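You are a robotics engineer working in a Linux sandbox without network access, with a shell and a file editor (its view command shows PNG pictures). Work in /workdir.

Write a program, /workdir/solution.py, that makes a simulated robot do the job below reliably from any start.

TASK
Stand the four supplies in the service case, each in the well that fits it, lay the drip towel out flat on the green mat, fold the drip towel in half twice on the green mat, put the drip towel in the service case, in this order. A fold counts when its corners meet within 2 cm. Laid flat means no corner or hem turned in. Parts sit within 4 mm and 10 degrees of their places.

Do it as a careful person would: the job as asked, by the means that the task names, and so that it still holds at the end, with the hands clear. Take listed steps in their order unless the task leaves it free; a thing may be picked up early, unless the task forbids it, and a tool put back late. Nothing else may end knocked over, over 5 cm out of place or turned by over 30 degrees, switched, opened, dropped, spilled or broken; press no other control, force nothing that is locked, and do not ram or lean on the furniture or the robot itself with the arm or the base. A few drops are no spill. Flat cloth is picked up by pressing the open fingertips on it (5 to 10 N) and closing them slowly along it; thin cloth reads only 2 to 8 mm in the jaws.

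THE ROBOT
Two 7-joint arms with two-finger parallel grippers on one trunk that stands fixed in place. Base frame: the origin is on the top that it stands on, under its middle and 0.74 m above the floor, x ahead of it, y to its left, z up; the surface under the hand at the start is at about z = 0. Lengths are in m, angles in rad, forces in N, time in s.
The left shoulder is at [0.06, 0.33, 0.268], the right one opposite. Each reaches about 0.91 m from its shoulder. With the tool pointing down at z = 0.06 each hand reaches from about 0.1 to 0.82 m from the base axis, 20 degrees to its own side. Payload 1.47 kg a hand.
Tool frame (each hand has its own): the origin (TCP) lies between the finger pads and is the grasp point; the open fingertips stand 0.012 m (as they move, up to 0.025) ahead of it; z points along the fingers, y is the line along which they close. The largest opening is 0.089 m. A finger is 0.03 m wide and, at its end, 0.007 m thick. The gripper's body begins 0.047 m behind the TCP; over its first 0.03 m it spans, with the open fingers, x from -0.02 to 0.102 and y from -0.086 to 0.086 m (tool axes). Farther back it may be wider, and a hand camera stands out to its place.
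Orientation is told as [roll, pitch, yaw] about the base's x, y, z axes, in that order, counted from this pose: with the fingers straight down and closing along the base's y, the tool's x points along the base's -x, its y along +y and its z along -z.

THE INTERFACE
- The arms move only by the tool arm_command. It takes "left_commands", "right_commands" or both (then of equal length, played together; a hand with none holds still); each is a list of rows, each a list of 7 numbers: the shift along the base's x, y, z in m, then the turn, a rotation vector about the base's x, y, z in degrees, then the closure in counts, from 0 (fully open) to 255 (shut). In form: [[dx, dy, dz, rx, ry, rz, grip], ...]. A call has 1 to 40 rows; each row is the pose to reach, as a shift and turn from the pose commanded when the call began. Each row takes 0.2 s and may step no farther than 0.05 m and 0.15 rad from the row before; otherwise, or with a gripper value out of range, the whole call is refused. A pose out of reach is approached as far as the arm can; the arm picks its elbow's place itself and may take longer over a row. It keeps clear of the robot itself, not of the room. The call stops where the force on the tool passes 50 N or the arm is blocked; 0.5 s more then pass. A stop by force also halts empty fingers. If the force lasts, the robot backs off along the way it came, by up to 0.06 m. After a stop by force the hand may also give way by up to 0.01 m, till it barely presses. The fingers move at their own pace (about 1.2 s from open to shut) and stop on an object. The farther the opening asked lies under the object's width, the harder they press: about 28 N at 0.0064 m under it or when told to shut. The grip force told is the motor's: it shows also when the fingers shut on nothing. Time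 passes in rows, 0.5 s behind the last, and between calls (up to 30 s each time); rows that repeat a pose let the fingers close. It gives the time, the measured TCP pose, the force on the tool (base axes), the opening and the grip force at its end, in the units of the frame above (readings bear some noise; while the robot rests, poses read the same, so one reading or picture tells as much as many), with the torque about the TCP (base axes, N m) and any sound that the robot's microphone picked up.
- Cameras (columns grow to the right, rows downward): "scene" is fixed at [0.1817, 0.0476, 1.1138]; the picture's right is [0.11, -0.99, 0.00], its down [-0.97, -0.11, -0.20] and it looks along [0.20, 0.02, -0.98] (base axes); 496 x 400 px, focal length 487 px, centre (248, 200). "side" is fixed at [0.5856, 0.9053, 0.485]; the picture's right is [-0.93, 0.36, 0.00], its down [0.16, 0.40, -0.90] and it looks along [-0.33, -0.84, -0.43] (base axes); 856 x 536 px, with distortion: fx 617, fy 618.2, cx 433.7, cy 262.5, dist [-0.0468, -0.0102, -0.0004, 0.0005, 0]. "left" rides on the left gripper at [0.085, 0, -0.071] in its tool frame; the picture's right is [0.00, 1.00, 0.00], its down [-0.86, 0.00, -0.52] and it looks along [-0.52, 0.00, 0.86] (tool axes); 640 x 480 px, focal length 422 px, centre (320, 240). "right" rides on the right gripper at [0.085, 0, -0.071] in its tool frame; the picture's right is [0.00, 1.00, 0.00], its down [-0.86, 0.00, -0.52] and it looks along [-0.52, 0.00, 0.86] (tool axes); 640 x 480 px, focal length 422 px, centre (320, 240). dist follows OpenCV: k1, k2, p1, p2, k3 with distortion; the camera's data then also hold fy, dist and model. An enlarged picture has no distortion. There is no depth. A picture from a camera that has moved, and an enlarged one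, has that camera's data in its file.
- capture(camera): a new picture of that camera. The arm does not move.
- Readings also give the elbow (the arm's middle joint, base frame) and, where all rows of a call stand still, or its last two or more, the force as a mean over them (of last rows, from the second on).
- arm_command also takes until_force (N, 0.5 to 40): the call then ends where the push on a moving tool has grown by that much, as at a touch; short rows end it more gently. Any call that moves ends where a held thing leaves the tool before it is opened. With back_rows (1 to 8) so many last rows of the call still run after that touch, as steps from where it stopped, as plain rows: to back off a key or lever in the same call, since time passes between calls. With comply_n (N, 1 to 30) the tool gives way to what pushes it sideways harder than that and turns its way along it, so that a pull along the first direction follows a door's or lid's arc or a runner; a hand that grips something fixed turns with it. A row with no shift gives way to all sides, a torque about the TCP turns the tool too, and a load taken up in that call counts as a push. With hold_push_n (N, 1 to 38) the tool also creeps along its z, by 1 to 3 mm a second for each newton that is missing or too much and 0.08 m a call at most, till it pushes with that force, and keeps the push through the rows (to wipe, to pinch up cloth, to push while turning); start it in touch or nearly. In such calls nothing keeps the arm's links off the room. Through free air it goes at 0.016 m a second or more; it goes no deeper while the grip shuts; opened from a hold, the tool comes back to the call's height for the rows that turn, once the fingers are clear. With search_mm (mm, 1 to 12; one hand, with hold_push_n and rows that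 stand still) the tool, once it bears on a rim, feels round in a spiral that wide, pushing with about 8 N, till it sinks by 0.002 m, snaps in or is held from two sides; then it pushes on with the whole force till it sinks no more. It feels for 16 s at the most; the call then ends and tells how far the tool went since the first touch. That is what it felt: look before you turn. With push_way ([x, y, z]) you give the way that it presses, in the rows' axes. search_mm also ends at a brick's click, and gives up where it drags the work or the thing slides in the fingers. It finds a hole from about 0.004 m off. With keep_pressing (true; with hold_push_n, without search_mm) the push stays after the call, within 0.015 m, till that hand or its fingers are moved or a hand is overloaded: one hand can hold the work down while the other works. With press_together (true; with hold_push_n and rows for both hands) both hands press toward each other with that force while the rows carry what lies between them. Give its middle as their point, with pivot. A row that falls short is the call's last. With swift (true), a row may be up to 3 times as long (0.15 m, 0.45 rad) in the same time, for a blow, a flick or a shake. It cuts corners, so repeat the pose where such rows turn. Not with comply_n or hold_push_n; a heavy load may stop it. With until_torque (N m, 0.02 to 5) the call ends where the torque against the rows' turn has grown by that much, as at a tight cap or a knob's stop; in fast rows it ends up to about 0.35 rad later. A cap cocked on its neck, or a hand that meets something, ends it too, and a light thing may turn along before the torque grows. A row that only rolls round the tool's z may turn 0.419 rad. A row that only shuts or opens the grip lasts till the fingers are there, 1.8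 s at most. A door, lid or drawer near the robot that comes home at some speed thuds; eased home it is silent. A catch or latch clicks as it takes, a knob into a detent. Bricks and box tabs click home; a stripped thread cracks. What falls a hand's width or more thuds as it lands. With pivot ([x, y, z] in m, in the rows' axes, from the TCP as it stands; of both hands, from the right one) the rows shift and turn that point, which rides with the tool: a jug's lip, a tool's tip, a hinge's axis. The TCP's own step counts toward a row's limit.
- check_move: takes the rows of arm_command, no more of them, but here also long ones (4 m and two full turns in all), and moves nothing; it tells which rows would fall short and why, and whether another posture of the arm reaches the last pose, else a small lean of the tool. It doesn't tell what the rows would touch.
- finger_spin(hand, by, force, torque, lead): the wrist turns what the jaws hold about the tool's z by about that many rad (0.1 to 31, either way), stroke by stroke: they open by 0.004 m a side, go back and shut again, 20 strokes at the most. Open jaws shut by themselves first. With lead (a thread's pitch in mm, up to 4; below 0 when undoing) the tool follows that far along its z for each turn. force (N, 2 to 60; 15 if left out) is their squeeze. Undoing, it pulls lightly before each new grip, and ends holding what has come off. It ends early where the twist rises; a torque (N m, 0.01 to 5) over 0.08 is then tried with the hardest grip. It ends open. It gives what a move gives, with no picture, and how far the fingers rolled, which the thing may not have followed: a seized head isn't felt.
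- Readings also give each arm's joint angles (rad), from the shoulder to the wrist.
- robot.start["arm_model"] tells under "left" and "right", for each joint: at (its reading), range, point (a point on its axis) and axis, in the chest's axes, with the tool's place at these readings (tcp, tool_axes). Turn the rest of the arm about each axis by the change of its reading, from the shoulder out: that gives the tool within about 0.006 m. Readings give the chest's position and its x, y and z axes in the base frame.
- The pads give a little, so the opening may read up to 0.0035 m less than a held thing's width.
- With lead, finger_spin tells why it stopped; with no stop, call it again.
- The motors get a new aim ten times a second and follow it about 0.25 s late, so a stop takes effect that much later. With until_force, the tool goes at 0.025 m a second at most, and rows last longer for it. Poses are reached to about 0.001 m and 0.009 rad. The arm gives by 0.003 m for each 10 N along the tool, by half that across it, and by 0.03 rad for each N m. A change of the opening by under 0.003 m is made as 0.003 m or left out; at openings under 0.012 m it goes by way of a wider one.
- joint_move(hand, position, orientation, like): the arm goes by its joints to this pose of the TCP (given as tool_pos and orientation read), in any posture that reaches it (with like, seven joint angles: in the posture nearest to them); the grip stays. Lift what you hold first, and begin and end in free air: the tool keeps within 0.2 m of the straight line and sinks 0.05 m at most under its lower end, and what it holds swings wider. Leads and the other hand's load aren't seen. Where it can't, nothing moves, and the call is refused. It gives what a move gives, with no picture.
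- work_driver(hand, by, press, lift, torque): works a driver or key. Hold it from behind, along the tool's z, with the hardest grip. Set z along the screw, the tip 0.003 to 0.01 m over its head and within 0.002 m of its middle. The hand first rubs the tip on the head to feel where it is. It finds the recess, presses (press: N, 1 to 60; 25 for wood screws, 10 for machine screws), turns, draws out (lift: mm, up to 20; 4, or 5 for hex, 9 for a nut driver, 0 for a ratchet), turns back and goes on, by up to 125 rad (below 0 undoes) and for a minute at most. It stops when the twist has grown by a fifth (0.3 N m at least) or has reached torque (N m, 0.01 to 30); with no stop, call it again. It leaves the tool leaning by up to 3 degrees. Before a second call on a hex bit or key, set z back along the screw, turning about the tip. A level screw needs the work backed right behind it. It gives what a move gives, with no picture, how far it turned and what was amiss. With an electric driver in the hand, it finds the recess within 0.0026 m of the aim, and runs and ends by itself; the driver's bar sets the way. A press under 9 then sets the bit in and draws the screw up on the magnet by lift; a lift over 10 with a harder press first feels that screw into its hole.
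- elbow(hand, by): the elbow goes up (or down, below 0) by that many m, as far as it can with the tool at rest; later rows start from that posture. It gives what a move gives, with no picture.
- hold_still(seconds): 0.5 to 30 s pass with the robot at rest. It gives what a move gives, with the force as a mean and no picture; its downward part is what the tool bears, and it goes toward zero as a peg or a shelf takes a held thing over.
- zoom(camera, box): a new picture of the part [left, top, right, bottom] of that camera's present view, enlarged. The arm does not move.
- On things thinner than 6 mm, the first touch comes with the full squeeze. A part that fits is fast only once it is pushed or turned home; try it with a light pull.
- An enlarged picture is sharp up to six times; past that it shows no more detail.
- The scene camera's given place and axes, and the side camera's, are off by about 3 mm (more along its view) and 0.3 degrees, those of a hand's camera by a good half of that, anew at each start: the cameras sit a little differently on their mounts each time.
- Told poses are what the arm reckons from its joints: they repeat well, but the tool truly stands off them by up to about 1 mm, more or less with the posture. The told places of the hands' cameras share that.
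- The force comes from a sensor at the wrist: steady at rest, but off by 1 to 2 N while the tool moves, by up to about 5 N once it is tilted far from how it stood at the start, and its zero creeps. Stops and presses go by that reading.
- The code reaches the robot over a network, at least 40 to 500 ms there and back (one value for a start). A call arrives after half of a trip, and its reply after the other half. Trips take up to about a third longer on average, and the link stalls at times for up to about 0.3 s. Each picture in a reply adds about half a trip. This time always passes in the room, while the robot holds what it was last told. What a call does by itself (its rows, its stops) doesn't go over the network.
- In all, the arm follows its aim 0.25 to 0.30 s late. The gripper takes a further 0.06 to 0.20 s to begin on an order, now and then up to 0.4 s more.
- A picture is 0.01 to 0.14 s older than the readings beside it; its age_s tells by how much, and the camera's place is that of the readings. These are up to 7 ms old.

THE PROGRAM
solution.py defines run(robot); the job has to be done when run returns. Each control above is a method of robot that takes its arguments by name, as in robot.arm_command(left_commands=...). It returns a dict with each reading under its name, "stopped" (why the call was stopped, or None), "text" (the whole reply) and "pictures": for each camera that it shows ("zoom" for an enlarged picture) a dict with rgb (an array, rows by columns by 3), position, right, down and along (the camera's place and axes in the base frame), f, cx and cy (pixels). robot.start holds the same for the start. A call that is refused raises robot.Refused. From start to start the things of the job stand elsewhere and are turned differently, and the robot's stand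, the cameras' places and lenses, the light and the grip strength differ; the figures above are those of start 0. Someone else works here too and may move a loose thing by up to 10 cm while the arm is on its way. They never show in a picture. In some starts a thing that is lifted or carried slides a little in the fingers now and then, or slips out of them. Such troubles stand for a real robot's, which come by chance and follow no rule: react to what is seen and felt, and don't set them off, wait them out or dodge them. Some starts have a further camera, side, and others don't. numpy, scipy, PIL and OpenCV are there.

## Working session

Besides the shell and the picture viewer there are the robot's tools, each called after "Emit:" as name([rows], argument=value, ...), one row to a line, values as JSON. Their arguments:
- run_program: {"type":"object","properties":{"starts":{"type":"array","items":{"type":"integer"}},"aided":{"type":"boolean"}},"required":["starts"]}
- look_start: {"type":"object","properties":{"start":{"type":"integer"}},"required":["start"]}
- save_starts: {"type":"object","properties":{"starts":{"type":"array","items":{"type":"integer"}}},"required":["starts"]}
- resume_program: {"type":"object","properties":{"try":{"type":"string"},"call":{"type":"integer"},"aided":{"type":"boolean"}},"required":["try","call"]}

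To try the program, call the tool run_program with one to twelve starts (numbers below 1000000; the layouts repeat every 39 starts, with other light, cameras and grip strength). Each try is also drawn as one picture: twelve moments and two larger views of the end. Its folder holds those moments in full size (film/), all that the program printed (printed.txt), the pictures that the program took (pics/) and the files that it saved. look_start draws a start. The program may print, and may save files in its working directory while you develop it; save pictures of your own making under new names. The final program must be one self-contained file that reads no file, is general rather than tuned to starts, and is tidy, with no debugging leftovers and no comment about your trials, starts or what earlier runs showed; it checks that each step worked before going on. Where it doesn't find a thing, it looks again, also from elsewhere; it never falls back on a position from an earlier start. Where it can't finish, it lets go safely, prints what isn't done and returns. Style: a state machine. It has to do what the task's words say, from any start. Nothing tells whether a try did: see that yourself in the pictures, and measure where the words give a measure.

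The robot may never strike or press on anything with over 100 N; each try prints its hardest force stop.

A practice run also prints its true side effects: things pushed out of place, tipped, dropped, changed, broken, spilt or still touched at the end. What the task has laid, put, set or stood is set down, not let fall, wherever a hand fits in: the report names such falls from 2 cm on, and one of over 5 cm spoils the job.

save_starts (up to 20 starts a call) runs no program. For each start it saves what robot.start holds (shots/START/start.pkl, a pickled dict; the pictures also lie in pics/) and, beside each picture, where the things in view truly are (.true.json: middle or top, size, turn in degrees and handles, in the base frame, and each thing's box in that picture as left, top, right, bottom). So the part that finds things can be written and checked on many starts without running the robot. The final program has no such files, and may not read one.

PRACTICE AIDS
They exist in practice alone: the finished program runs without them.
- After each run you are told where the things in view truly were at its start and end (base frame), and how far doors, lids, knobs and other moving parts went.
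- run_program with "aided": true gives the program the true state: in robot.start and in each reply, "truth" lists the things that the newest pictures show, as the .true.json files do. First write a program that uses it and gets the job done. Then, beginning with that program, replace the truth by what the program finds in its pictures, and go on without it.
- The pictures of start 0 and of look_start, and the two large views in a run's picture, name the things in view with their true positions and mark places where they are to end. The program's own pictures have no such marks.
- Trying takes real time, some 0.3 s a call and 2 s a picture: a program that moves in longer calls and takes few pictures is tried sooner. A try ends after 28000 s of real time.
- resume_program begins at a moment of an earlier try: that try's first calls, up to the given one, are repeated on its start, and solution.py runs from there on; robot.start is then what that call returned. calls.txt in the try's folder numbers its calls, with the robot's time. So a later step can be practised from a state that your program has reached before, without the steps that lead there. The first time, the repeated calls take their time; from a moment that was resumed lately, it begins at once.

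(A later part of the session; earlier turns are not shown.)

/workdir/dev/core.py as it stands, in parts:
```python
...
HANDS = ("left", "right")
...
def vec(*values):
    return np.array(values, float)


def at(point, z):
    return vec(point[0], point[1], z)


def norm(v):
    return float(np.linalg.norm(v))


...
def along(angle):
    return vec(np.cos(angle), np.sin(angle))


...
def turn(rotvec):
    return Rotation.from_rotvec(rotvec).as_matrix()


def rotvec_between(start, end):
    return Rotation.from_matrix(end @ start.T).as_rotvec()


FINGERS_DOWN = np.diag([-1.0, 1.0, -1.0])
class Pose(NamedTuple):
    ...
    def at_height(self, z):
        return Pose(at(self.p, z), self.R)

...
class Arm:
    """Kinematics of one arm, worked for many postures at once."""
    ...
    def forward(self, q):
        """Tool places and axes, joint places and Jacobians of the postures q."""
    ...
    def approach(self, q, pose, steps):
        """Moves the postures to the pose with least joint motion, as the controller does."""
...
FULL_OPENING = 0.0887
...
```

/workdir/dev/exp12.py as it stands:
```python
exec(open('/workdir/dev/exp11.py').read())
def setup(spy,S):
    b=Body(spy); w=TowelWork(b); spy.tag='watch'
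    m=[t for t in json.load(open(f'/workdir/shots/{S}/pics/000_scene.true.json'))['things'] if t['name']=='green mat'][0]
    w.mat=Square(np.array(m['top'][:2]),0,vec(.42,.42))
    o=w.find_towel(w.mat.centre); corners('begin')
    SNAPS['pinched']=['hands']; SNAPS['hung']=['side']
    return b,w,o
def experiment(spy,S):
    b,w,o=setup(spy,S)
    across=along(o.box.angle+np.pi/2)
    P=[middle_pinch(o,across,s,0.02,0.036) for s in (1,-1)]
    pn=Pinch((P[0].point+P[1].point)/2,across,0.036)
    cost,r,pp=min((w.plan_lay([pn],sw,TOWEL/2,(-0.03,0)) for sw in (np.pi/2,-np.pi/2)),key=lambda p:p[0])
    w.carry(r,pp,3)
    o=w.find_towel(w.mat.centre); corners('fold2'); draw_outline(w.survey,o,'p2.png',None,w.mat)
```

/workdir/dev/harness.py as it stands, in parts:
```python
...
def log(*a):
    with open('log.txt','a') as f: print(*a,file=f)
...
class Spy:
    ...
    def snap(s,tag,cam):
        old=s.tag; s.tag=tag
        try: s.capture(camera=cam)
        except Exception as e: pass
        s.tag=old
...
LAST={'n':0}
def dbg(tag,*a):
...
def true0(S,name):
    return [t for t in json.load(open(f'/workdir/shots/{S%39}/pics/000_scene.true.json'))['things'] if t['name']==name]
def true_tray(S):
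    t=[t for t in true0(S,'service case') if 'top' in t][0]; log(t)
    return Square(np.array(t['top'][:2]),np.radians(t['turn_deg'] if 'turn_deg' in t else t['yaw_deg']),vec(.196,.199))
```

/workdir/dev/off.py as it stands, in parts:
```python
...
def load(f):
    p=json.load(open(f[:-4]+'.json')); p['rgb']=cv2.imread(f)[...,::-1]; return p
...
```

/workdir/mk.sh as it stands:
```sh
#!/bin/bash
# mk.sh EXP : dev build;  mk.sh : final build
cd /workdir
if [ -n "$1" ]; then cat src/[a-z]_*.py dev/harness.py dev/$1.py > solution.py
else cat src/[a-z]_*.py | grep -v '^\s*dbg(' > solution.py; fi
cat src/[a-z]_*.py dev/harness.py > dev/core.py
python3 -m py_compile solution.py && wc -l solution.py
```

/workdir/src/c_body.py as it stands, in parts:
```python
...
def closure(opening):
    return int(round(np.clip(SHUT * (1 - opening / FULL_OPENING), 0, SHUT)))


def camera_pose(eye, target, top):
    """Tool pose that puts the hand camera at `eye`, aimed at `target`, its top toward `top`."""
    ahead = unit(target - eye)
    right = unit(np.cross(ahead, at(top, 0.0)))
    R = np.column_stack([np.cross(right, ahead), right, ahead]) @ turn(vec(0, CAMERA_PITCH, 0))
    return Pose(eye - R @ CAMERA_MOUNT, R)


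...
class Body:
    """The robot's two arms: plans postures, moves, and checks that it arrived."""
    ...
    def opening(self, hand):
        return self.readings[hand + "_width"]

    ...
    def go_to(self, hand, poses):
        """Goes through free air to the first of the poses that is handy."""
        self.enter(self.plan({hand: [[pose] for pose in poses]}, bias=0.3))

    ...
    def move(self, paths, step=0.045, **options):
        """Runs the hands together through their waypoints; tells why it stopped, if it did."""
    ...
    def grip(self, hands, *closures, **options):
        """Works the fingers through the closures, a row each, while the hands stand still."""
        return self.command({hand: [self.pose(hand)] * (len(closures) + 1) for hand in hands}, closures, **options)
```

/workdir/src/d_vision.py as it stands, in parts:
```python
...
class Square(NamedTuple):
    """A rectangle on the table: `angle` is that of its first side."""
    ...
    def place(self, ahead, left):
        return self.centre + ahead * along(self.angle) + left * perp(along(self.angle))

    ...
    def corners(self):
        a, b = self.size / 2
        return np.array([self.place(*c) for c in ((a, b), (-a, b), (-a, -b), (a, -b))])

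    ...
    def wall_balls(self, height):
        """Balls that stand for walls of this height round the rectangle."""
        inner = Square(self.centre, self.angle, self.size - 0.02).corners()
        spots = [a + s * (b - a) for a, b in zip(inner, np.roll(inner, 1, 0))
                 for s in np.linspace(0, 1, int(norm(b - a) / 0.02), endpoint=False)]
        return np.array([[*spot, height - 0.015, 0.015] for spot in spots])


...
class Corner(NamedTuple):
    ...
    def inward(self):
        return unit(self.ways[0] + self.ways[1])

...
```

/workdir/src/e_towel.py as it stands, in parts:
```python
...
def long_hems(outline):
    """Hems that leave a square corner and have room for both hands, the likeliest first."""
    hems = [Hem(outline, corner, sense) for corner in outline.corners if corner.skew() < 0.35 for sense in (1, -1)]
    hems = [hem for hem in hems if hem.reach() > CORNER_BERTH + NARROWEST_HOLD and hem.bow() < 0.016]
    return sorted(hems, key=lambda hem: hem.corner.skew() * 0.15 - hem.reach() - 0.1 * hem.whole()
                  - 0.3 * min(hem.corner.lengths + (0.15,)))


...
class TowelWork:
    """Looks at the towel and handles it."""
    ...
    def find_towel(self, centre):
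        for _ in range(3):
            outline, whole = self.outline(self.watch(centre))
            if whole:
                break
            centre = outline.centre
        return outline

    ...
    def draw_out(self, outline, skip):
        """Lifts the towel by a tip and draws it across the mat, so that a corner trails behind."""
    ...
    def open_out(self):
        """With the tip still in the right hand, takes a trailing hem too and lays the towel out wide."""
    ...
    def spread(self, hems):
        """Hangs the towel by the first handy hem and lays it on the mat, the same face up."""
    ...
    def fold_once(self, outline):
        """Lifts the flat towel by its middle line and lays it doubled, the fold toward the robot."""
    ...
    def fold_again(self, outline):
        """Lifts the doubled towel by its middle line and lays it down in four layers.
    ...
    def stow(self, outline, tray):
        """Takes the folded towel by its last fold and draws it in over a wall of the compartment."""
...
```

```bash
cd /workdir && cat dev/harness.py dev/off.py dev/exp14.py dev/lg.sh dev/ov.py
```

```text
# ================= dev harness
import re, os, json, time, traceback, pickle
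np.set_printoptions(precision=3,suppress=True,linewidth=200)
def log(*a):
    with open('log.txt','a') as f: print(*a,file=f)
def jd(o): return o.tolist() if hasattr(o,'tolist') else str(o)
class Spy:
    def __init__(s,robot):
        s.r=robot; s.start=robot.start; s.Refused=robot.Refused; s.n=0; s.k=0; s.truth=robot.start.get('truth'); s.last=robot.start; s.tag='pic'; s.t0=time.time()
    def __getattr__(s,name):
        f=getattr(s.r,name)
        def call(**kw):
            s.k+=1
            try: r=f(**kw)
            except s.Refused as e:
                log(f'  #{s.k} {name} REFUSED',str(e)[:300]); raise
            if r.get('truth') is not None and r.get('pictures'): s.truth=r['truth']
            if 'left_tool_pos' in r:
                s.last=r
                hs=[h for h in HANDS if h+'_commands' in kw or kw.get('hand')==h] or HANDS
                extra=[l[:160] for l in r['text'].split('\n') if l and not l.startswith(('left_','right_','chest','time','stopped','left joints','right joints'))]
                opt={k:v for k,v in kw.items() if k not in('left_commands','right_commands','hand','position','orientation','like')}
                nr=len(kw.get(hs[0]+'_commands',[]))
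                dq=f" dq={np.abs(np.array(kw['like'])-r[hs[0]+'_joint angles']).max():.2f}" if 'like' in kw else ''
                log(f"  #{s.k} [{r['time_s']:.1f}/{time.time()-s.t0:.0f}] {name[:5]}{nr or ''} {opt or ''}{dq}",*[f"| {h[0]} {np.array(r[h+'_tool_pos'])} {np.round(r[h+'_orientation'],2)} F={np.round(r[h+'_wrist_force'],1)} w={r[h+'_width']} g={r[h+'_grip_force']} q={np.round(r[h+'_joint angles'],1)}" for h in hs],('STOP '+r['stopped'][:120]) if r['stopped'] else '',extra or '')
            for c,pic in (r.get('pictures') or {}).items():
                s.n+=1; nm=f'x{s.n:03d}_{s.tag}_{kw.get("camera",c)[0]}'+('z' if c=='zoom' else '')
                cv2.imwrite(nm+'.png',pic['rgb'][...,::-1])
                json.dump({k:v for k,v in pic.items() if k!='rgb'}|{'truth':r.get('truth'),'read':{k:v for k,v in s.last.items() if k.startswith(('left_','right_','time'))}},open(nm+'.json','w'),default=jd)
                log(f'  #{s.k} {nm}')
            return r
        return call
    def T(s,name):
        c=[t for t in (s.truth or []) if t['name']==name]
        return c[0] if c else None
    def snap(s,tag,cam):
        old=s.tag; s.tag=tag
        try: s.capture(camera=cam)
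        except Exception as e: pass
        s.tag=old
SPY=None; SNAPS={}
LAST={'n':0}
def dbg(tag,*a):
    if tag=='survey': LAST['survey']=a[0]; return
    if tag.startswith('act'):
        LAST['n']+=1; log(tag,[np.round(p.point,3).tolist() for p in a[0]])
        try: draw_outline(LAST['survey'],LAST['w'].outline(LAST['survey'])[0],f"o{LAST['n']:02d}{tag[4:]}.png",a[0],LAST['w'].mat)
        except Exception as e: log('draw failed',e)
        return
    if tag in('letgo','hung') : log(tag,[SPY.last[h+'_width'] for h in a[0]])
    else: log(tag,*a)
    for cam in SNAPS.get(tag,()):
        for c in (a[0] if cam=='hands' else [cam]): SPY.snap(tag.replace(' ',''),c)
def draw_outline(survey,o,name,pinches=(),mat=None):
    P=map_points(0.003); acc=np.zeros(MAP_SHAPE+(3,),np.float32); w=np.zeros(MAP_SHAPE,np.float32)
    for v,c in survey.views:
        k=(v.sample(c,P)>0.99); acc+=v.sample(v.rgb,P)*k[...,None]; w+=k
    im=np.ascontiguousarray((acc/np.maximum(w,1)[...,None]).astype(np.uint8)[...,::-1])
    px=lambda p:tuple(int(round(x)) for x in ((np.array(p)[:2]-MAP_CORNER)/MAP_CELL)[::-1])
    if o is not None:
        for p in o.points[::2]: cv2.circle(im,px(p),0,(0,0,0),1)
        for c in o.corners:
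            for wy,l in zip(c.ways,c.lengths): cv2.line(im,px(c.point),px(c.point+wy*min(l,0.2)),(255,255,255) if abs(c.angle-np.pi/2)<0.4 else (255,0,255),1)
    for p in pinches or ():
        cv2.line(im,px(p.point-0.022*p.way),px(p.point+0.022*p.way),(0,0,255),3)
    t=SPY.T('drip towel') if SPY else None
    for c in (t or {}).get('own_corners',[]): cv2.circle(im,px(c),4,(255,0,0),2)
    cy=px(vec(0,(mat.centre[1] if mat else 0)-0.1))[0]
    im=im[60:450,max(cy-270,0):cy+250][::-1,::-1].copy()
    if t: cv2.putText(im,f"{t.get('lies_open')}",(5,380),0,0.8,(0,0,255),2)
    cv2.imwrite(name,im)
def run(robot):
    global SPY
    SPY=Spy(robot); S=int(re.search(r'start(\d+)',os.getcwd()).group(1))
    if 'arm_model' not in SPY.start:
        st=robot.hold_still(seconds=0.5); st['arm_model']=pickle.load(open(f'/workdir/shots/{S}/start.pkl','rb'))['arm_model']; SPY.start=st
    try: experiment(SPY,S)
    except Exception: log(traceback.format_exc())
    log('END')

def corners(tag):
    t=SPY.T('drip towel')
    if not t: return log(tag,'none')
    C=np.array(t['own_corners']); log(tag,t['lies_open'],'top',t['top_z'],'z',[int(round(z*1000)) for z in C[:,2]],'d',[int(round(1000*norm((C[i]-C[j])[:2]))) for i,j in ((0,1),(1,2),(2,3),(3,0),(0,2),(1,3))],(C[:,:2]*1000).astype(int).tolist())
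    return t
def true0(S,name):
    return [t for t in json.load(open(f'/workdir/shots/{S%39}/pics/000_scene.true.json'))['things'] if t['name']==name]
def true_tray(S):
    t=[t for t in true0(S,'service case') if 'top' in t][0]; log(t)
    return Square(np.array(t['top'][:2]),np.radians(t['turn_deg'] if 'turn_deg' in t else t['yaw_deg']),vec(.196,.199))
import sys,glob,pickle; sys.path.insert(0,'/workdir/dev')
from core import *
import core
core.log=print
def load(f):
    p=json.load(open(f[:-4]+'.json')); p['rgb']=cv2.imread(f)[...,::-1]; return p
def fakebody(read=None,s=0):
    class R:
        start=pickle.load(open(f'/workdir/shots/{s}/start.pkl','rb'))
    b=Body(R)
    if read: b.readings=read
    return b
def survey_of(fs):
    sv=Survey()
    for f in fs:
        p=load(f); b=fakebody(p['read']); h={'l':'left','r':'right'}[f[-5]]; v=View(p); sv.add(v,v.clear_part(b.pose(h),b.opening(h)))
    return sv,b,p
def TT(p,n): 
    c=[t for t in p['truth'] if t['name']==n]; return c[0] if c else None
import re
def groups_of(d):
    pics=[]
    for l in open(d+'log.txt').read().split('\n'):
        m=re.search(r'(x\d+_(watch|fold)_[lr])',l)
        if m: pics.append(m.group(1))
        if l.startswith(('towel','fold1','fold2')): pics.append('|')
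    return [[d+f+'.png' for f in g.split()[-2:]] for g in ' '.join(pics).split('|') if g.strip()]
def terms(arm,q):
    balls=arm.balls(q); elbow,links=balls[:,ELBOW_BALL],balls[:,ELBOW_BALL:]; outer=np.r_[:len(HAND_BALLS),-2,-1]; T={}
    m=np.minimum(q-arm.low,arm.high-q)
    for j in range(7): T[f'q{j+1}']=penalty(m[:,j]-0.04,0.35)
    T['q4max']=penalty(ELBOW_LIMIT-q[:,3],0.3); T['back']=penalty(balls[...,0].min(1)-BACK_LIMIT,0.1); T['low']=penalty(links[...,2].min(1)-0.17,0.08)
    T['elbowy']=0.3*penalty(arm.side*elbow[:,1]-0.05,0.28); T['elbowz']=0.3*penalty(elbow[:,2]-0.17,0.3)
    T['pole']=penalty((np.linalg.norm(balls[...,:2]-CAMERA_POLE,axis=2)-BALL_RADII).min(1)-0.05,0.04)
    for k,foot in enumerate((arm.shoulder,arm.shoulder*vec(1,-1,1))):
        o=balls[:,outer]-foot; o[...,2]=np.maximum(o[...,2],0); T[f'col{k}']=penalty((np.linalg.norm(o,axis=2)-BALL_RADII[outer]).min(1)-0.075,0.06)
    return T
def why(b,h,path):
    arm=b.arms[h]; rows=subdivide({h:path},0.06,0.2)[h]; q=arm.postures(rows[0],b.joints(h))
    if not len(q): return 'no IK'
    H=[]
    for p in rows:
        m,miss=arm.approach(q,p,2); T=terms(arm,m); T['jerk']=penalty(0.7-np.abs(m-q).max(1),0.45); T['miss']=UNFIT*(miss>0.003); H.append(T); q=m
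    tot=np.array([sum(T.values()) for T in H]); first=np.where((tot>=UNFIT).any(0),(tot>=UNFIT).argmax(0),999)
    i=np.argmax(first-np.minimum(tot.max(0),50)*0.01); k=first[i] if first[i]<999 else tot[:,i].argmax()
    return f"row {k}/{len(rows)} at {rows[k].p} "+str({n:round(float(v[i]),1) for n,v in H[k].items() if v[i]>0.15})
exec(open('/workdir/dev/exp12.py').read())
def experiment(spy,S):
    b,w,o=setup(spy,S); SNAPS['hung']=['side','right']
    ahead=along(o.box.angle)
    pn=middle_pinch(o,perp(ahead),1,0.015,0.048); pn=Pinch(pn.point,ahead,0.048); log(pn)
    c=vec(0.331,0.24); way=vec(0,1); swing=wrap(heading(-way)-heading(ahead))
    stages=[Stage(pn.point,0.21,0),Stage(c-0.135*way,0.21),Stage(c-0.135*way,0.17),Stage(c+0.01*way,0.08),Stage(c+0.065*way,0.055),Stage(c+0.065*way,LAID+0.005)]
    cost,r=b.plan(carry_paths(b.arms,{'left':pn},stages,swing)); log(cost)
    w.carry(r,{'left':pn})
    b.go_to('left',[camera_pose(vec(0.36,0.24,0.3),at(c,0),vec(*t)) for t in ((0,-1),(-1,0),(0,1))]); b.grip(['left'],[0]); spy.snap('end','left'); spy.snap('end','side'); corners('stowed')
#!/bin/bash
# lg.sh RUNDIRGLOB [grep pattern]
for d in /workdir/runs/$1*; do echo "== $(basename $d)"; grep -E "${2:-.}" $d/log.txt | sed 's/q=\[[^]]*\]//g; s/np.float64//g; s/array//g' | cut -c1-${3:-260}; done
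import sys,glob,cv2
sys.path.insert(0,'/workdir/dev')
from mont import mont
import numpy as np
# ov.py RUN 'glob1,glob2' WxH [starts] : one row per start
run,pat,size=sys.argv[1:4]; size=tuple(map(int,size.split('x')))
only=sys.argv[4].split(',') if len(sys.argv)>4 and sys.argv[4] else None
rows=[]
for d in sorted(glob.glob(f'/workdir/runs/{run}_*/'),key=lambda d:int(d.split('start')[-1].strip('/').split('_')[0])):
    s=d.split('start')[-1].strip('/')
    if only and s not in only: continue
    fs=sorted(sum([glob.glob(d+p+'.png') for p in pat.split(',')],[]))
    if fs: rows.append([(cv2.imread(f),s+' '+f.split('/')[-1][:-4]) for f in fs])
if len(sys.argv)>5:
    c=int(sys.argv[5]); flat=sum(rows,[])
else:
    c=max(map(len,rows)); flat=sum([r+[(np.zeros((9,9,3),np.uint8),'')]*(c-len(r)) for r in rows],[])
mont([a for a,b in flat],c,'/workdir/dev/m0.png',[b for a,b in flat],size); print(len(flat),c)
```

```bash
cd /workdir && python3 - <<'E'
import re
s=open('dev/harness.py').read()
s=s.replace("np.radians(t['turn_deg'] if 'turn_deg' in t else t['yaw_deg'])","np.radians(t['yaw'])").replace("if 'top' in t][0]; log(t)","if 'top' in t][0]")
open('dev/harness.py','w').write(s)
E
cat dev/exp10.py; python3 - <<'E'
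import json
for t in json.load(open('/workdir/shots/16/pics/000_scene.true.json'))['things']: print(t)
E
```

```text
def corners(tag):
    t=SPY.T('drip towel')
    if not t: return log(tag,'none')
    C=np.array(t['own_corners']); log(tag,t['lies_open'],'top',t['top_z'],'z',[int(round(z*1000)) for z in C[:,2]],'d',[int(round(1000*norm((C[i]-C[j])[:2]))) for i,j in ((0,1),(1,2),(2,3),(3,0),(0,2),(1,3))],(C[:,:2]*1000).astype(int).tolist())
    return t
def recover(b):
    low=[h for h in HANDS if b.opening(h)>0.0007 and b.opening(h)<0.02]
    if low and max(b.pose(h).p[2] for h in low)>0.08:
        b.move({h:[Pose(vec(min(b.pose(h).p[0],0.5),*b.pose(h).p[1:]),b.pose(h).R),Pose(vec(min(b.pose(h).p[0],0.42),b.pose(h).p[1],0.06),b.pose(h).R)] for h in HANDS if b.opening(h)<0.02})
    b.grip(HANDS,[150]); b.move({h:[b.pose(h).at_height(max(0.14,b.pose(h).p[2]))] for h in HANDS})
def experiment(spy,S):
    b=Body(spy); w=TowelWork(b); spy.tag='watch'
    sv=w.watch(vec(0.38,-0.06)); w.find_mat(sv); w.find_mat(w.watch(w.mat.centre)); log('mat',w.mat,spy.T('green mat'))
    c=w.mat.place(0,-0.25); flat=False; last=None
    for i in range(9):
        try:
            o=w.find_towel(c); c=w.mat.place(0,-0.03); t=corners(f'towel{i}')
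            H=long_hems(o); routes=None
            if t['lies_open']>=0.955 and last=='spread': flat=True
            if not flat and i<8:
                for hem in H[:4]:
                    cost,routes,pp=w.plan_spread(hem,-0.02)
                    if routes: break
            tips=[h.pinch(min(CORNER_BERTH,max(h.length()-0.014,0.045))) for h in tip_hems(o)[:4]]
            draw_outline(w.survey,o,f'o{i}.png',None if flat else pp.values() if routes else tips[:1],w.mat)
            if flat or i==8: break
            if routes: last='spread'; log('act spread',round(hem.length(),3)); w.carry(routes,pp,3)
            else: last='drag'; log('act drag'); c=w.mat.place(0,-0.15); w.hang_and_drag(tips)
        except Setback as e:
            log('SETBACK',e); recover(b); last=None
    if not flat: return
    SNAPS['pinched']=['hands']; spy.tag='fold'
    ahead=along(w.mat.angle)
    cost,r,pp=w.plan_fold(o.box,0,w.mat.place(0.09,-0.02),ahead,(0.022,0.022),0.034); w.carry(r,pp,1)
    o=w.find_towel(w.mat.centre); corners('fold1'); draw_outline(w.survey,o,'p1.png',None,w.mat)
    cost,r,pp=w.plan_fold(o.box,1,w.mat.place(0.02,0.06),perp(ahead),(0.018,0.024),0.034); w.carry(r,pp,1)
    o=w.find_towel(w.mat.centre); corners('fold2'); draw_outline(w.survey,o,'p2.png',None,w.mat)
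{'name': 'service case', 'centre': [0.355, 0.24, 0.015], 'size': [0.204, 0.256, 0.03], 'yaw': 90.0, 'tilt': 0, 'foot_top_z': [0.0, 0.03], 'box': [325, 183, 417, 293]}
{'name': 'inhibitor bottle', 'centre': [0.527, 0.298, 0.04], 'size': [0.028, 0.028, 0.071], 'yaw': 90.0, 'tilt': 0, 'foot_top_z': [0.004, 0.075], 'box': [380, 303, 397, 315]}
{'name': 'dye dropper', 'centre': [0.527, 0.35, 0.036], 'size': [0.021, 0.021, 0.064], 'yaw': 90.0, 'tilt': 0, 'foot_top_z': [0.004, 0.068], 'box': [403, 307, 417, 316]}
{'name': 'test strip tub', 'centre': [0.528, 0.185, 0.032], 'size': [0.025, 0.025, 0.056], 'yaw': 90.0, 'tilt': 0, 'foot_top_z': [0.004, 0.06], 'box': [336, 296, 351, 308]}
{'name': 'power bridge', 'centre': [0.528, 0.242, 0.024], 'size': [0.052, 0.012, 0.039], 'yaw': 140.0, 'tilt': 0, 'foot_top_z': [0.004, 0.043], 'box': [355, 297, 375, 314]}
{'name': 'drip towel', 'centre': [0.427, -0.384, 0.018], 'corners': [[0.521, -0.308, 0.01], [0.318, -0.342, 0.001], [0.278, -0.435, 0.001], [0.482, -0.44, 0.005]], 'top_z': 0.051, 'own_corners': [[0.483, -0.433, 0.003], [0.479, -0.313, 0.001], [0.444, -0.293, 0.001], [0.278, -0.435, 0.001]], 'lies_open': 0.27, 'box': [100, 173, 160, 271]}
{'name': 'green mat', 'top': [0.37, -0.085, 0.0], 'size': [0.42, 0.42], 'yaw': -90.0}
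{'name': 'service case', 'top': [0.331, 0.24, 0.004], 'size': [0.196, 0.199], 'yaw': 90.0}
{'name': 'brown supply tray', 'centre': [0.528, 0.27, 0.005], 'size': [0.22, 0.056, 0.01], 'yaw': 90.0, 'tilt': 0, 'foot_top_z': [0.0, 0.01], 'box': [330, 290, 420, 324]}
{'name': 'fan nut', 'centre': [0.446, 0.42, 0.012], 'size': [0.018, 0.018, 0.016], 'yaw': -90.0, 'tilt': 0, 'foot_top_z': [0.004, 0.02], 'box': [434, 280, 443, 287]}
{'name': 'fan nut', 'centre': [0.488, 0.42, 0.012], 'size': [0.018, 0.018, 0.016], 'yaw': -90.0, 'tilt': 0, 'foot_top_z': [0.004, 0.02], 'box': [433, 296, 441, 304]}
{'name': 'fan nut', 'centre': [0.404, 0.42, 0.012], 'size': [0.018, 0.018, 0.016], 'yaw': -90.0, 'tilt': 0, 'foot_top_z': [0.004, 0.02]}
{'name': 'fan nut', 'centre': [0.362, 0.42, 0.012], 'size': [0.018, 0.018, 0.016], 'yaw': -90.0, 'tilt': 0, 'foot_top_z': [0.004, 0.02]}
{'name': 'fan hub', 'centre': [0.298, 0.42, 0.014], 'size': [0.016, 0.064, 0.02], 'yaw': 90.0, 'tilt': 0, 'foot_top_z': [0.004, 0.024]}
{'name': 'radiator fan', 'centre': [0.345, 0.535, 0.013], 'size': [0.12, 0.119, 0.025], 'yaw': 94.0, 'tilt': 0, 'foot_top_z': [0.0, 0.025], 'box': [461, 251, 496, 275]}
{'name': 'finger guard', 'centre': [0.51, 0.545, 0.008], 'size': [0.117, 0.115, 0.015], 'yaw': 95.0, 'tilt': 0, 'foot_top_z': [0.0, 0.015], 'box': [460, 291, 496, 339]}
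```

View /workdir/runs/022_start16/x006_end_l.png

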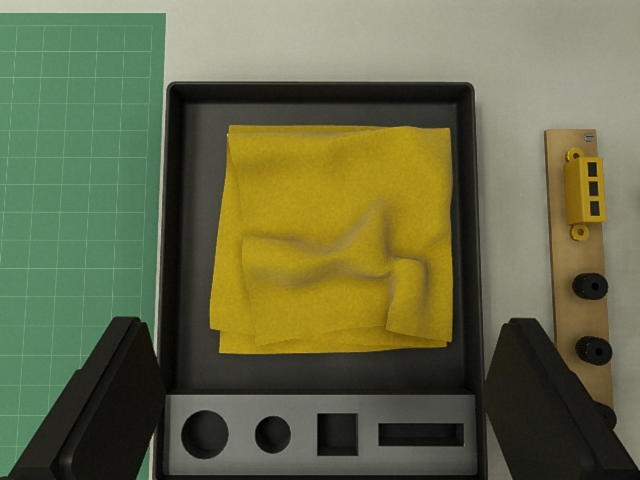

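```bash
cd /workdir && cat > dev/exp15.py <<'E'
def recover(b):
    low=[h for h in HANDS if b.opening(h)>0.0007 and b.opening(h)<0.02]
    if low and max(b.pose(h).p[2] for h in low)>0.08:
        b.move({h:[Pose(vec(min(b.pose(h).p[0],0.5),*b.pose(h).p[1:]),b.pose(h).R),Pose(vec(min(b.pose(h).p[0],0.42),b.pose(h).p[1],0.06),b.pose(h).R)] for h in HANDS if b.opening(h)<0.02})
    b.grip(HANDS,closure(0.03)); b.move({h:[b.pose(h).at_height(max(0.14,b.pose(h).p[2]))] for h in HANDS})
def case_obstacles(b,S):
    t=[t for t in true0(S,'service case') if 'centre' in t][0]
    b.obstacles['case']=Square(np.array(t['centre'][:2]),np.radians(t['yaw']),vec(.204,.256)).wall_balls(0.03)
def finish(spy,S,b,w,o,stage=0):
    spy.tag='fold'
    if stage<1:
        w.fold_once(o); o=w.find_towel(w.mat.centre); corners('fold1')
    if stage<2:
        w.fold_again(o); o=w.find_towel(w.mat.centre); corners('fold2')
    tray=true_tray(S); w.stow(o,tray)
    b.go_to('left',[camera_pose(at(tray.centre,0.3)+vec(0.03,0,0),at(tray.centre,0),vec(*t)) for t in ((0,-1),(-1,0),(0,1))]); b.grip(['left'],0); spy.snap('end','left'); corners('stowed')
def setup(spy,S):
    b=Body(spy); w=TowelWork(b); LAST['w']=w; spy.tag='watch'; case_obstacles(b,S)
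    t=true0(S,'green mat')[0]; w.mat=Square(np.array(t['top'][:2]),0.0,vec(.42,.42))
    return b,w
def experiment(spy,S):
    b,w=setup(spy,S)
    c=w.mat.place(0,-0.25); flat=False; last=None; skip=0
    for i in range(8):
        try:
            o=w.find_towel(c); c=w.mat.place(0,-0.03); t=corners(f'towel{i}')
            if t['lies_open']>=0.955 and last=='spread': flat=True; break
            if i==7: dbg('act end',[]); break
            H=long_hems(o) if last else []
            if last=='spread': H=[h for h in H if h.inward()@along(w.mat.angle)<0.7]
            last=None
            if w.spread(H): last='spread'
            else:
                c=w.mat.place(0,-0.15); skip+=1
                w.draw_out(o,0); w.open_out(); last='open'; c=w.mat.place(0,-0.03)
        except Setback as e:
            log('SETBACK',e); recover(b); last='setback'
    if flat: finish(spy,S,b,w,o)
E
./mk.sh exp15 && cat > dev/fake.py <<'E'
# kinematic fake robot for offline dry runs (pictures from a list of files)
from off import *
import copy
class Fake:
    class Refused(Exception): pass
    def __init__(s,S,read=None):
        s.start=pickle.load(open(f'/workdir/shots/{S}/start.pkl','rb')); s.arms={h:Arm(h,s.start) for h in HANDS}
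        s.r={k:v for k,v in s.start.items() if k.startswith(('left_','right_'))}
        if read: s.r.update(read); s.start.update(read)
        s.r['stopped']=None; s.calls=0; s.t=0; s.verbose=False; s.held=0.003
    def setq(s,h,q):
        p,R,_,_=s.arms[h].forward(q[None]); s.r[h+'_joint angles']=q.tolist(); s.r[h+'_tool_pos']=p[0].tolist()
        s.r[h+'_orientation']=Rotation.from_matrix(R[0]@FINGERS_DOWN).as_euler('xyz').tolist()
    def pose(s,h): return Pose(np.array(s.r[h+'_tool_pos']),Rotation.from_euler('xyz',s.r[h+'_orientation']).as_matrix()@FINGERS_DOWN)
    def joint_move(s,hand,position,orientation,like):
        P=Pose(np.array(position),Rotation.from_euler('xyz',orientation).as_matrix()@FINGERS_DOWN)
        q,m=s.arms[hand].approach(np.array(like)[None],P,5); s.setq(hand,q[0]); s.calls+=1; s.t+=3
        if s.verbose: print('  joint',hand,P.p,np.round(orientation,2))
        return dict(s.r)
    def arm_command(s,left_commands=None,right_commands=None,**k):
        for h,rows in (('left',left_commands),('right',right_commands)):
            if not rows: continue
            assert 1<=len(rows)<=40
            P=s.pose(h); q=np.array(s.r[h+'_joint angles'])[None]; prev=np.zeros(7); pR=np.eye(3)
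            for row in np.array(rows,float):
                R=turn(np.radians(row[3:6]))
                assert norm(row[:3]-prev[:3])<=0.05 and norm(rotvec_between(pR,R))<=0.15,(row,prev)
                prev,pR=row,R; q,m=s.arms[h].approach(q,Pose(P.p+row[:3],R@P.R),3)
            s.setq(h,q[0]); s.r[h+'_width']=max(FULL_OPENING*(1-row[6]/255),s.held); n=len(rows)
            if s.verbose: print('  cmd',h,len(rows),s.pose(h).p,np.round(s.r[h+'_orientation'],2),row[6],k)
        s.calls+=1; s.t+=0.2*n+0.7
        return dict(s.r)
E
ls runs/009_start16 runs/021_start16 | head -80; grep -n "" runs/009_start16/log.txt | cut -c1-150 | head -40
```

```text
1166 solution.py
runs/009_start16:
calls.txt
film
film.png
log.txt
o0.png
o1.png
o2.png
o3.png
o4.png
o5.png
o6.png
o7.png
o8.png
pics
printed.txt
solution.py
x001_watch_l.json
x001_watch_l.png
x002_watch_r.json
x002_watch_r.png
x003_watch_l.json
x003_watch_l.png
x004_watch_r.json
x004_watch_r.png
x005_watch_l.json
x005_watch_l.png
x006_watch_r.json
x006_watch_r.png
x007_watch_l.json
x007_watch_l.png
x008_watch_r.json
x008_watch_r.png
x009_watch_l.json
x009_watch_l.png
x010_watch_r.json
x010_watch_r.png
x011_pinched_r.json
x011_pinched_r.png
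x012_pinched_l.json
x012_pinched_l.png
x013_watch_l.json
x013_watch_l.png
x014_watch_r.json
x014_watch_r.png
x015_pinched_r.json
x015_pinched_r.png
x016_pinched_l.json
x016_pinched_l.png
x017_watch_l.json
x017_watch_l.png
x018_watch_r.json
x018_watch_r.png
x019_pinched_r.json
x019_pinched_r.png
x020_pinched_l.json
x020_pinched_l.png
x021_watch_l.json
x021_watch_l.png
x022_watch_r.json
x022_watch_r.png
x023_pinched_l.json
x023_pinched_l.png
x024_pinched_r.json
x024_pinched_r.png
x025_watch_l.json
x025_watch_l.png
x026_watch_r.json
x026_watch_r.png
x027_watch_l.json
x027_watch_l.png
x028_watch_r.json
x028_watch_r.png

runs/021_start16:
calls.txt
film
film.png
log.txt
p2.png
1:  #1 [2.7/3] joint  dq=0.03 | l [0.395 0.085 0.389] [0.06 0.83 1.62] F=[-0.1  0.2 -0.4] w=0.0887 g=0.0 q=[ 1.3 -0.7 -0.8  2.3  0.3  1.  -1.1]  
2:  #2 [5.3/6] joint  dq=0.03 | r [ 0.396 -0.285  0.389] [-0.06  0.84 -1.61] F=[-0.6 -0.4 -0.1] w=0.0887 g=0.1 q=[ 1.3 -1.2 -1.   2.2 -0.2  1.4 -1. ] 
3:  #3 x001_watch_l
4:  #4 x002_watch_r
5:mat Square(centre=array([ 0.369, -0.087]), angle=np.float64(-0.004444549543233478), size=array([0.422, 0.417])) {'name': 'green mat', 'top': [0.37, 
6:  #5 [7.6/11] joint  dq=0.07 | l [ 0.393 -0.152  0.389] [0.1  0.83 1.64] F=[-0.2  0.  -0.1] w=0.0887 g=0.1 q=[ 1.5 -0.1 -0.7  1.9  0.8  0.8 -1.2]  
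7:  #6 [9.4/14] joint  dq=0.13 | r [ 0.393 -0.521  0.39 ] [-0.09  0.83 -1.64] F=[-0.1 -0.1  0.1] w=0.0887 g=0.0 q=[ 1.3 -1.1 -1.2  1.5 -0.2  2.  -1.4]
8:  #7 x003_watch_l
9:  #8 x004_watch_r
10:tray 0.9834642 Square(centre=array([ 0.208, -0.37 ]), angle=np.float64(0.0), size=array([0.095, 0.103]))
11:towel (0.27, [[0.483, -0.433, 0.003], [0.479, -0.313, 0.001], [0.444, -0.293, 0.001], [0.278, -0.435, 0.001]]) area 0.0249 [0.248 0.148]
12:  #9 [14.3/23] joint  dq=0.08 | l [0.42  0.519 0.36 ] [-0.31  0.3   1.55] F=[-0.2  0.   0.1] w=0.0887 g=0.1 q=[-1.1 -0.3  0.3  2.   0.5  1.4 -2.4] 
13:drag plan 7.247190577048759
14:  #10 [19.0/29] joint  dq=0.02 | r [ 0.291 -0.419  0.11 ] [-0.   0.  -0.8] F=[0.3 0.2 0. ] w=0.0887 g=0.0 q=[ 1.2  0.4 -1.8  2.5 -2.7 -0.8 -0.2]  
15:  #11 [20.4/33] arm_c4  | r [ 0.292 -0.419  0.029] [ 0.   0.  -0.8] F=[ 0.   0.2 -0.1] w=0.044 g=0.1 q=[ 0.7  0.4 -1.2  2.6 -2.4 -0.6 -0.4]  
16:  #12 [24.1/48] arm_c6 {'hold_push_n': 7.0} | r [ 0.292 -0.42   0.026] [ 0.01 -0.   -0.8 ] F=[0.6 0.7 6.7] w=0.0032 g=27.7 q=[ 0.6  0.4 -1.2  2.6 -
17:  #13 [25.1/53] arm_c2  | r [ 0.291 -0.419  0.067] [-0.   0.  -0.8] F=[ 0.   0.  -0.5] w=0.0032 g=27.7 q=[ 0.9  0.3 -1.5  2.5 -2.6 -0.7 -0.2]  
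18:  #14 [28.0/67] arm_c11  | r [ 0.417 -0.527  0.431] [ 0.29 -0.08 -1.81] F=[-0.2  0.1 -0.6] w=0.0032 g=28.4 q=[ 0.5  0.6 -1.8  1.4 -2.4 -1.6  0.7]  
19:  #15 [32.8/91] arm_c21  | r [0.42  0.023 0.03 ] [ 0.   0.  -1.8] F=[-0.1 -0.6  0.2] w=0.0032 g=27.8 q=[ 1.4  1.3 -1.3  1.5 -1.8 -1.4  1.8]  
20:  #16 [34.2/97] arm_c1  | r [0.42  0.023 0.03 ] [-0.  -0.  -1.8] F=[ 0.1 -0.2  0. ] w=0.0352 g=0.1 q=[ 1.4  1.3 -1.3  1.4 -1.8 -1.4  1.8]  
21:  #17 [35.9/102] arm_c5  | r [0.419 0.023 0.13 ] [ 0.   0.  -1.8] F=[-0.3 -0.1 -0.3] w=0.0352 g=0.1 q=[ 1.4  1.1 -1.3  1.4 -2.1 -1.4  1.9]  
22:  #18 [37.6/105] joint  dq=0.09 | l [0.394 0.203 0.393] [0.15 1.15 1.71] F=[-0.2  0.2 -0.4] w=0.0887 g=0.1 q=[-1.  -0.5  0.5  2.3  1.2  2.  -2. ]  
23:  #19 [40.5/109] joint  dq=0.02 | r [ 0.393 -0.331  0.389] [-0.1   0.83 -1.64] F=[-0.4 -0.2  0.3] w=0.0352 g=0.1 q=[ 1.7 -0.6 -1.7  1.6 -2.9 -1.5  
24:  #20 [42.1/111] arm_c1  | l [0.394 0.203 0.394] [0.15 1.15 1.7 ] F=[-0.4  0.  -0.1] w=0.0887 g=0.0 q=[-1.  -0.5  0.5  2.3  1.2  2.  -2. ] | r [ 0.
25:  #21 x005_watch_l
26:  #22 x006_watch_r
27:tray 0.91546685 Square(centre=array([ 0.208, -0.37 ]), angle=np.float64(0.0), size=array([0.095, 0.103]))
28:towel (0.45, [[0.38, -0.26, 0.002], [0.441, -0.325, 0.001], [0.451, -0.102, 0.001], [0.388, 0.018, 0.001]]) area 0.042 [0.164 0.359]
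29:spread plan [1000.0, np.float64(0.8554409620537676)]
30:  #23 [46.6/119] joint  dq=0.01 | r [ 0.514 -0.251  0.11 ] [ 0.   -0.   -1.02] F=[0. 0. 0.] w=0.0887 g=0.0 q=[ 0.8  0.9 -1.1  1.6 -2.3 -1.2  0.6]  
31:  #24 [49.8/124] joint  dq=0.01 | l [0.425 0.026 0.11 ] [0.   0.   1.97] F=[-0.2  0.1 -0.3] w=0.0887 g=0.1 q=[-0.6  0.7  1.4  2.1 -0.9  1.1  0.1]  
32:  #25 [51.3/127] arm_c4  | l [0.426 0.027 0.029] [ 0.   -0.    1.97] F=[-0.2 -0.1 -0.1] w=0.044 g=0.1 q=[-0.4  0.8  1.2  2.1 -1.   0.9  0.2] | r [ 
33:  #26 [57.9/162] arm_c6 {'hold_push_n': 7.0} | l [0.427 0.026 0.027] [-0.    0.    1.97] F=[0.6 0.2 6.9] w=0.0027 g=7.2 q=[-0.4  0.8  1.2  2.1 -1. 
34:  #27 [59.0/169] arm_c2  | l [0.423 0.027 0.067] [-0.   -0.    1.97] F=[-0.1  0.2 -0.3] w=0.0027 g=6.6 q=[-0.5  0.8  1.3  2.2 -0.9  1.   0.2] | r [
35:  #28 [61.8/185] arm_c11  | l [0.589 0.038 0.34 ] [-0.59  0.05  1.64] F=[-0.2 -0.2  0.4] w=0.0027 g=7.0 q=[-0.7  0.5  1.6  1.8 -1.1  1.1 -0.3] | r 
36:  #29 [65.7/204] arm_c16  | l [0.26  0.039 0.031] [-0.01 -0.    1.66] F=[ 0.1 -0.2  0.6] w=0.0027 g=6.9 q=[-0.6  0.7  1.4  2.6 -1.1  0.8  0.3] | r 
37:laid ('left', 'right')
38:  #30 [67.1/211] arm_c1  | l [0.26  0.039 0.031] [-0.01  0.    1.66] F=[0.2 0.  0. ] w=0.0348 g=0.1 q=[-0.6  0.7  1.4  2.6 -1.1  0.8  0.3] | r [ 0.
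39:  #31 [68.8/217] arm_c5  | l [0.259 0.039 0.13 ] [0.   0.   1.66] F=[-0.1 -0.3 -0.3] w=0.0348 g=0.1 q=[-0.9  0.8  1.9  2.5 -0.8  1.1  0.1] | r [ 0.
40:  #32 [70.4/220] joint  dq=0.01 | l [0.394 0.038 0.391] [0.09 0.83 1.64] F=[ 0.   0.1 -0.4] w=0.0348 g=0.1 q=[-1.2  1.2  2.1  2.2 -0.6  1.  -0.4]  
```

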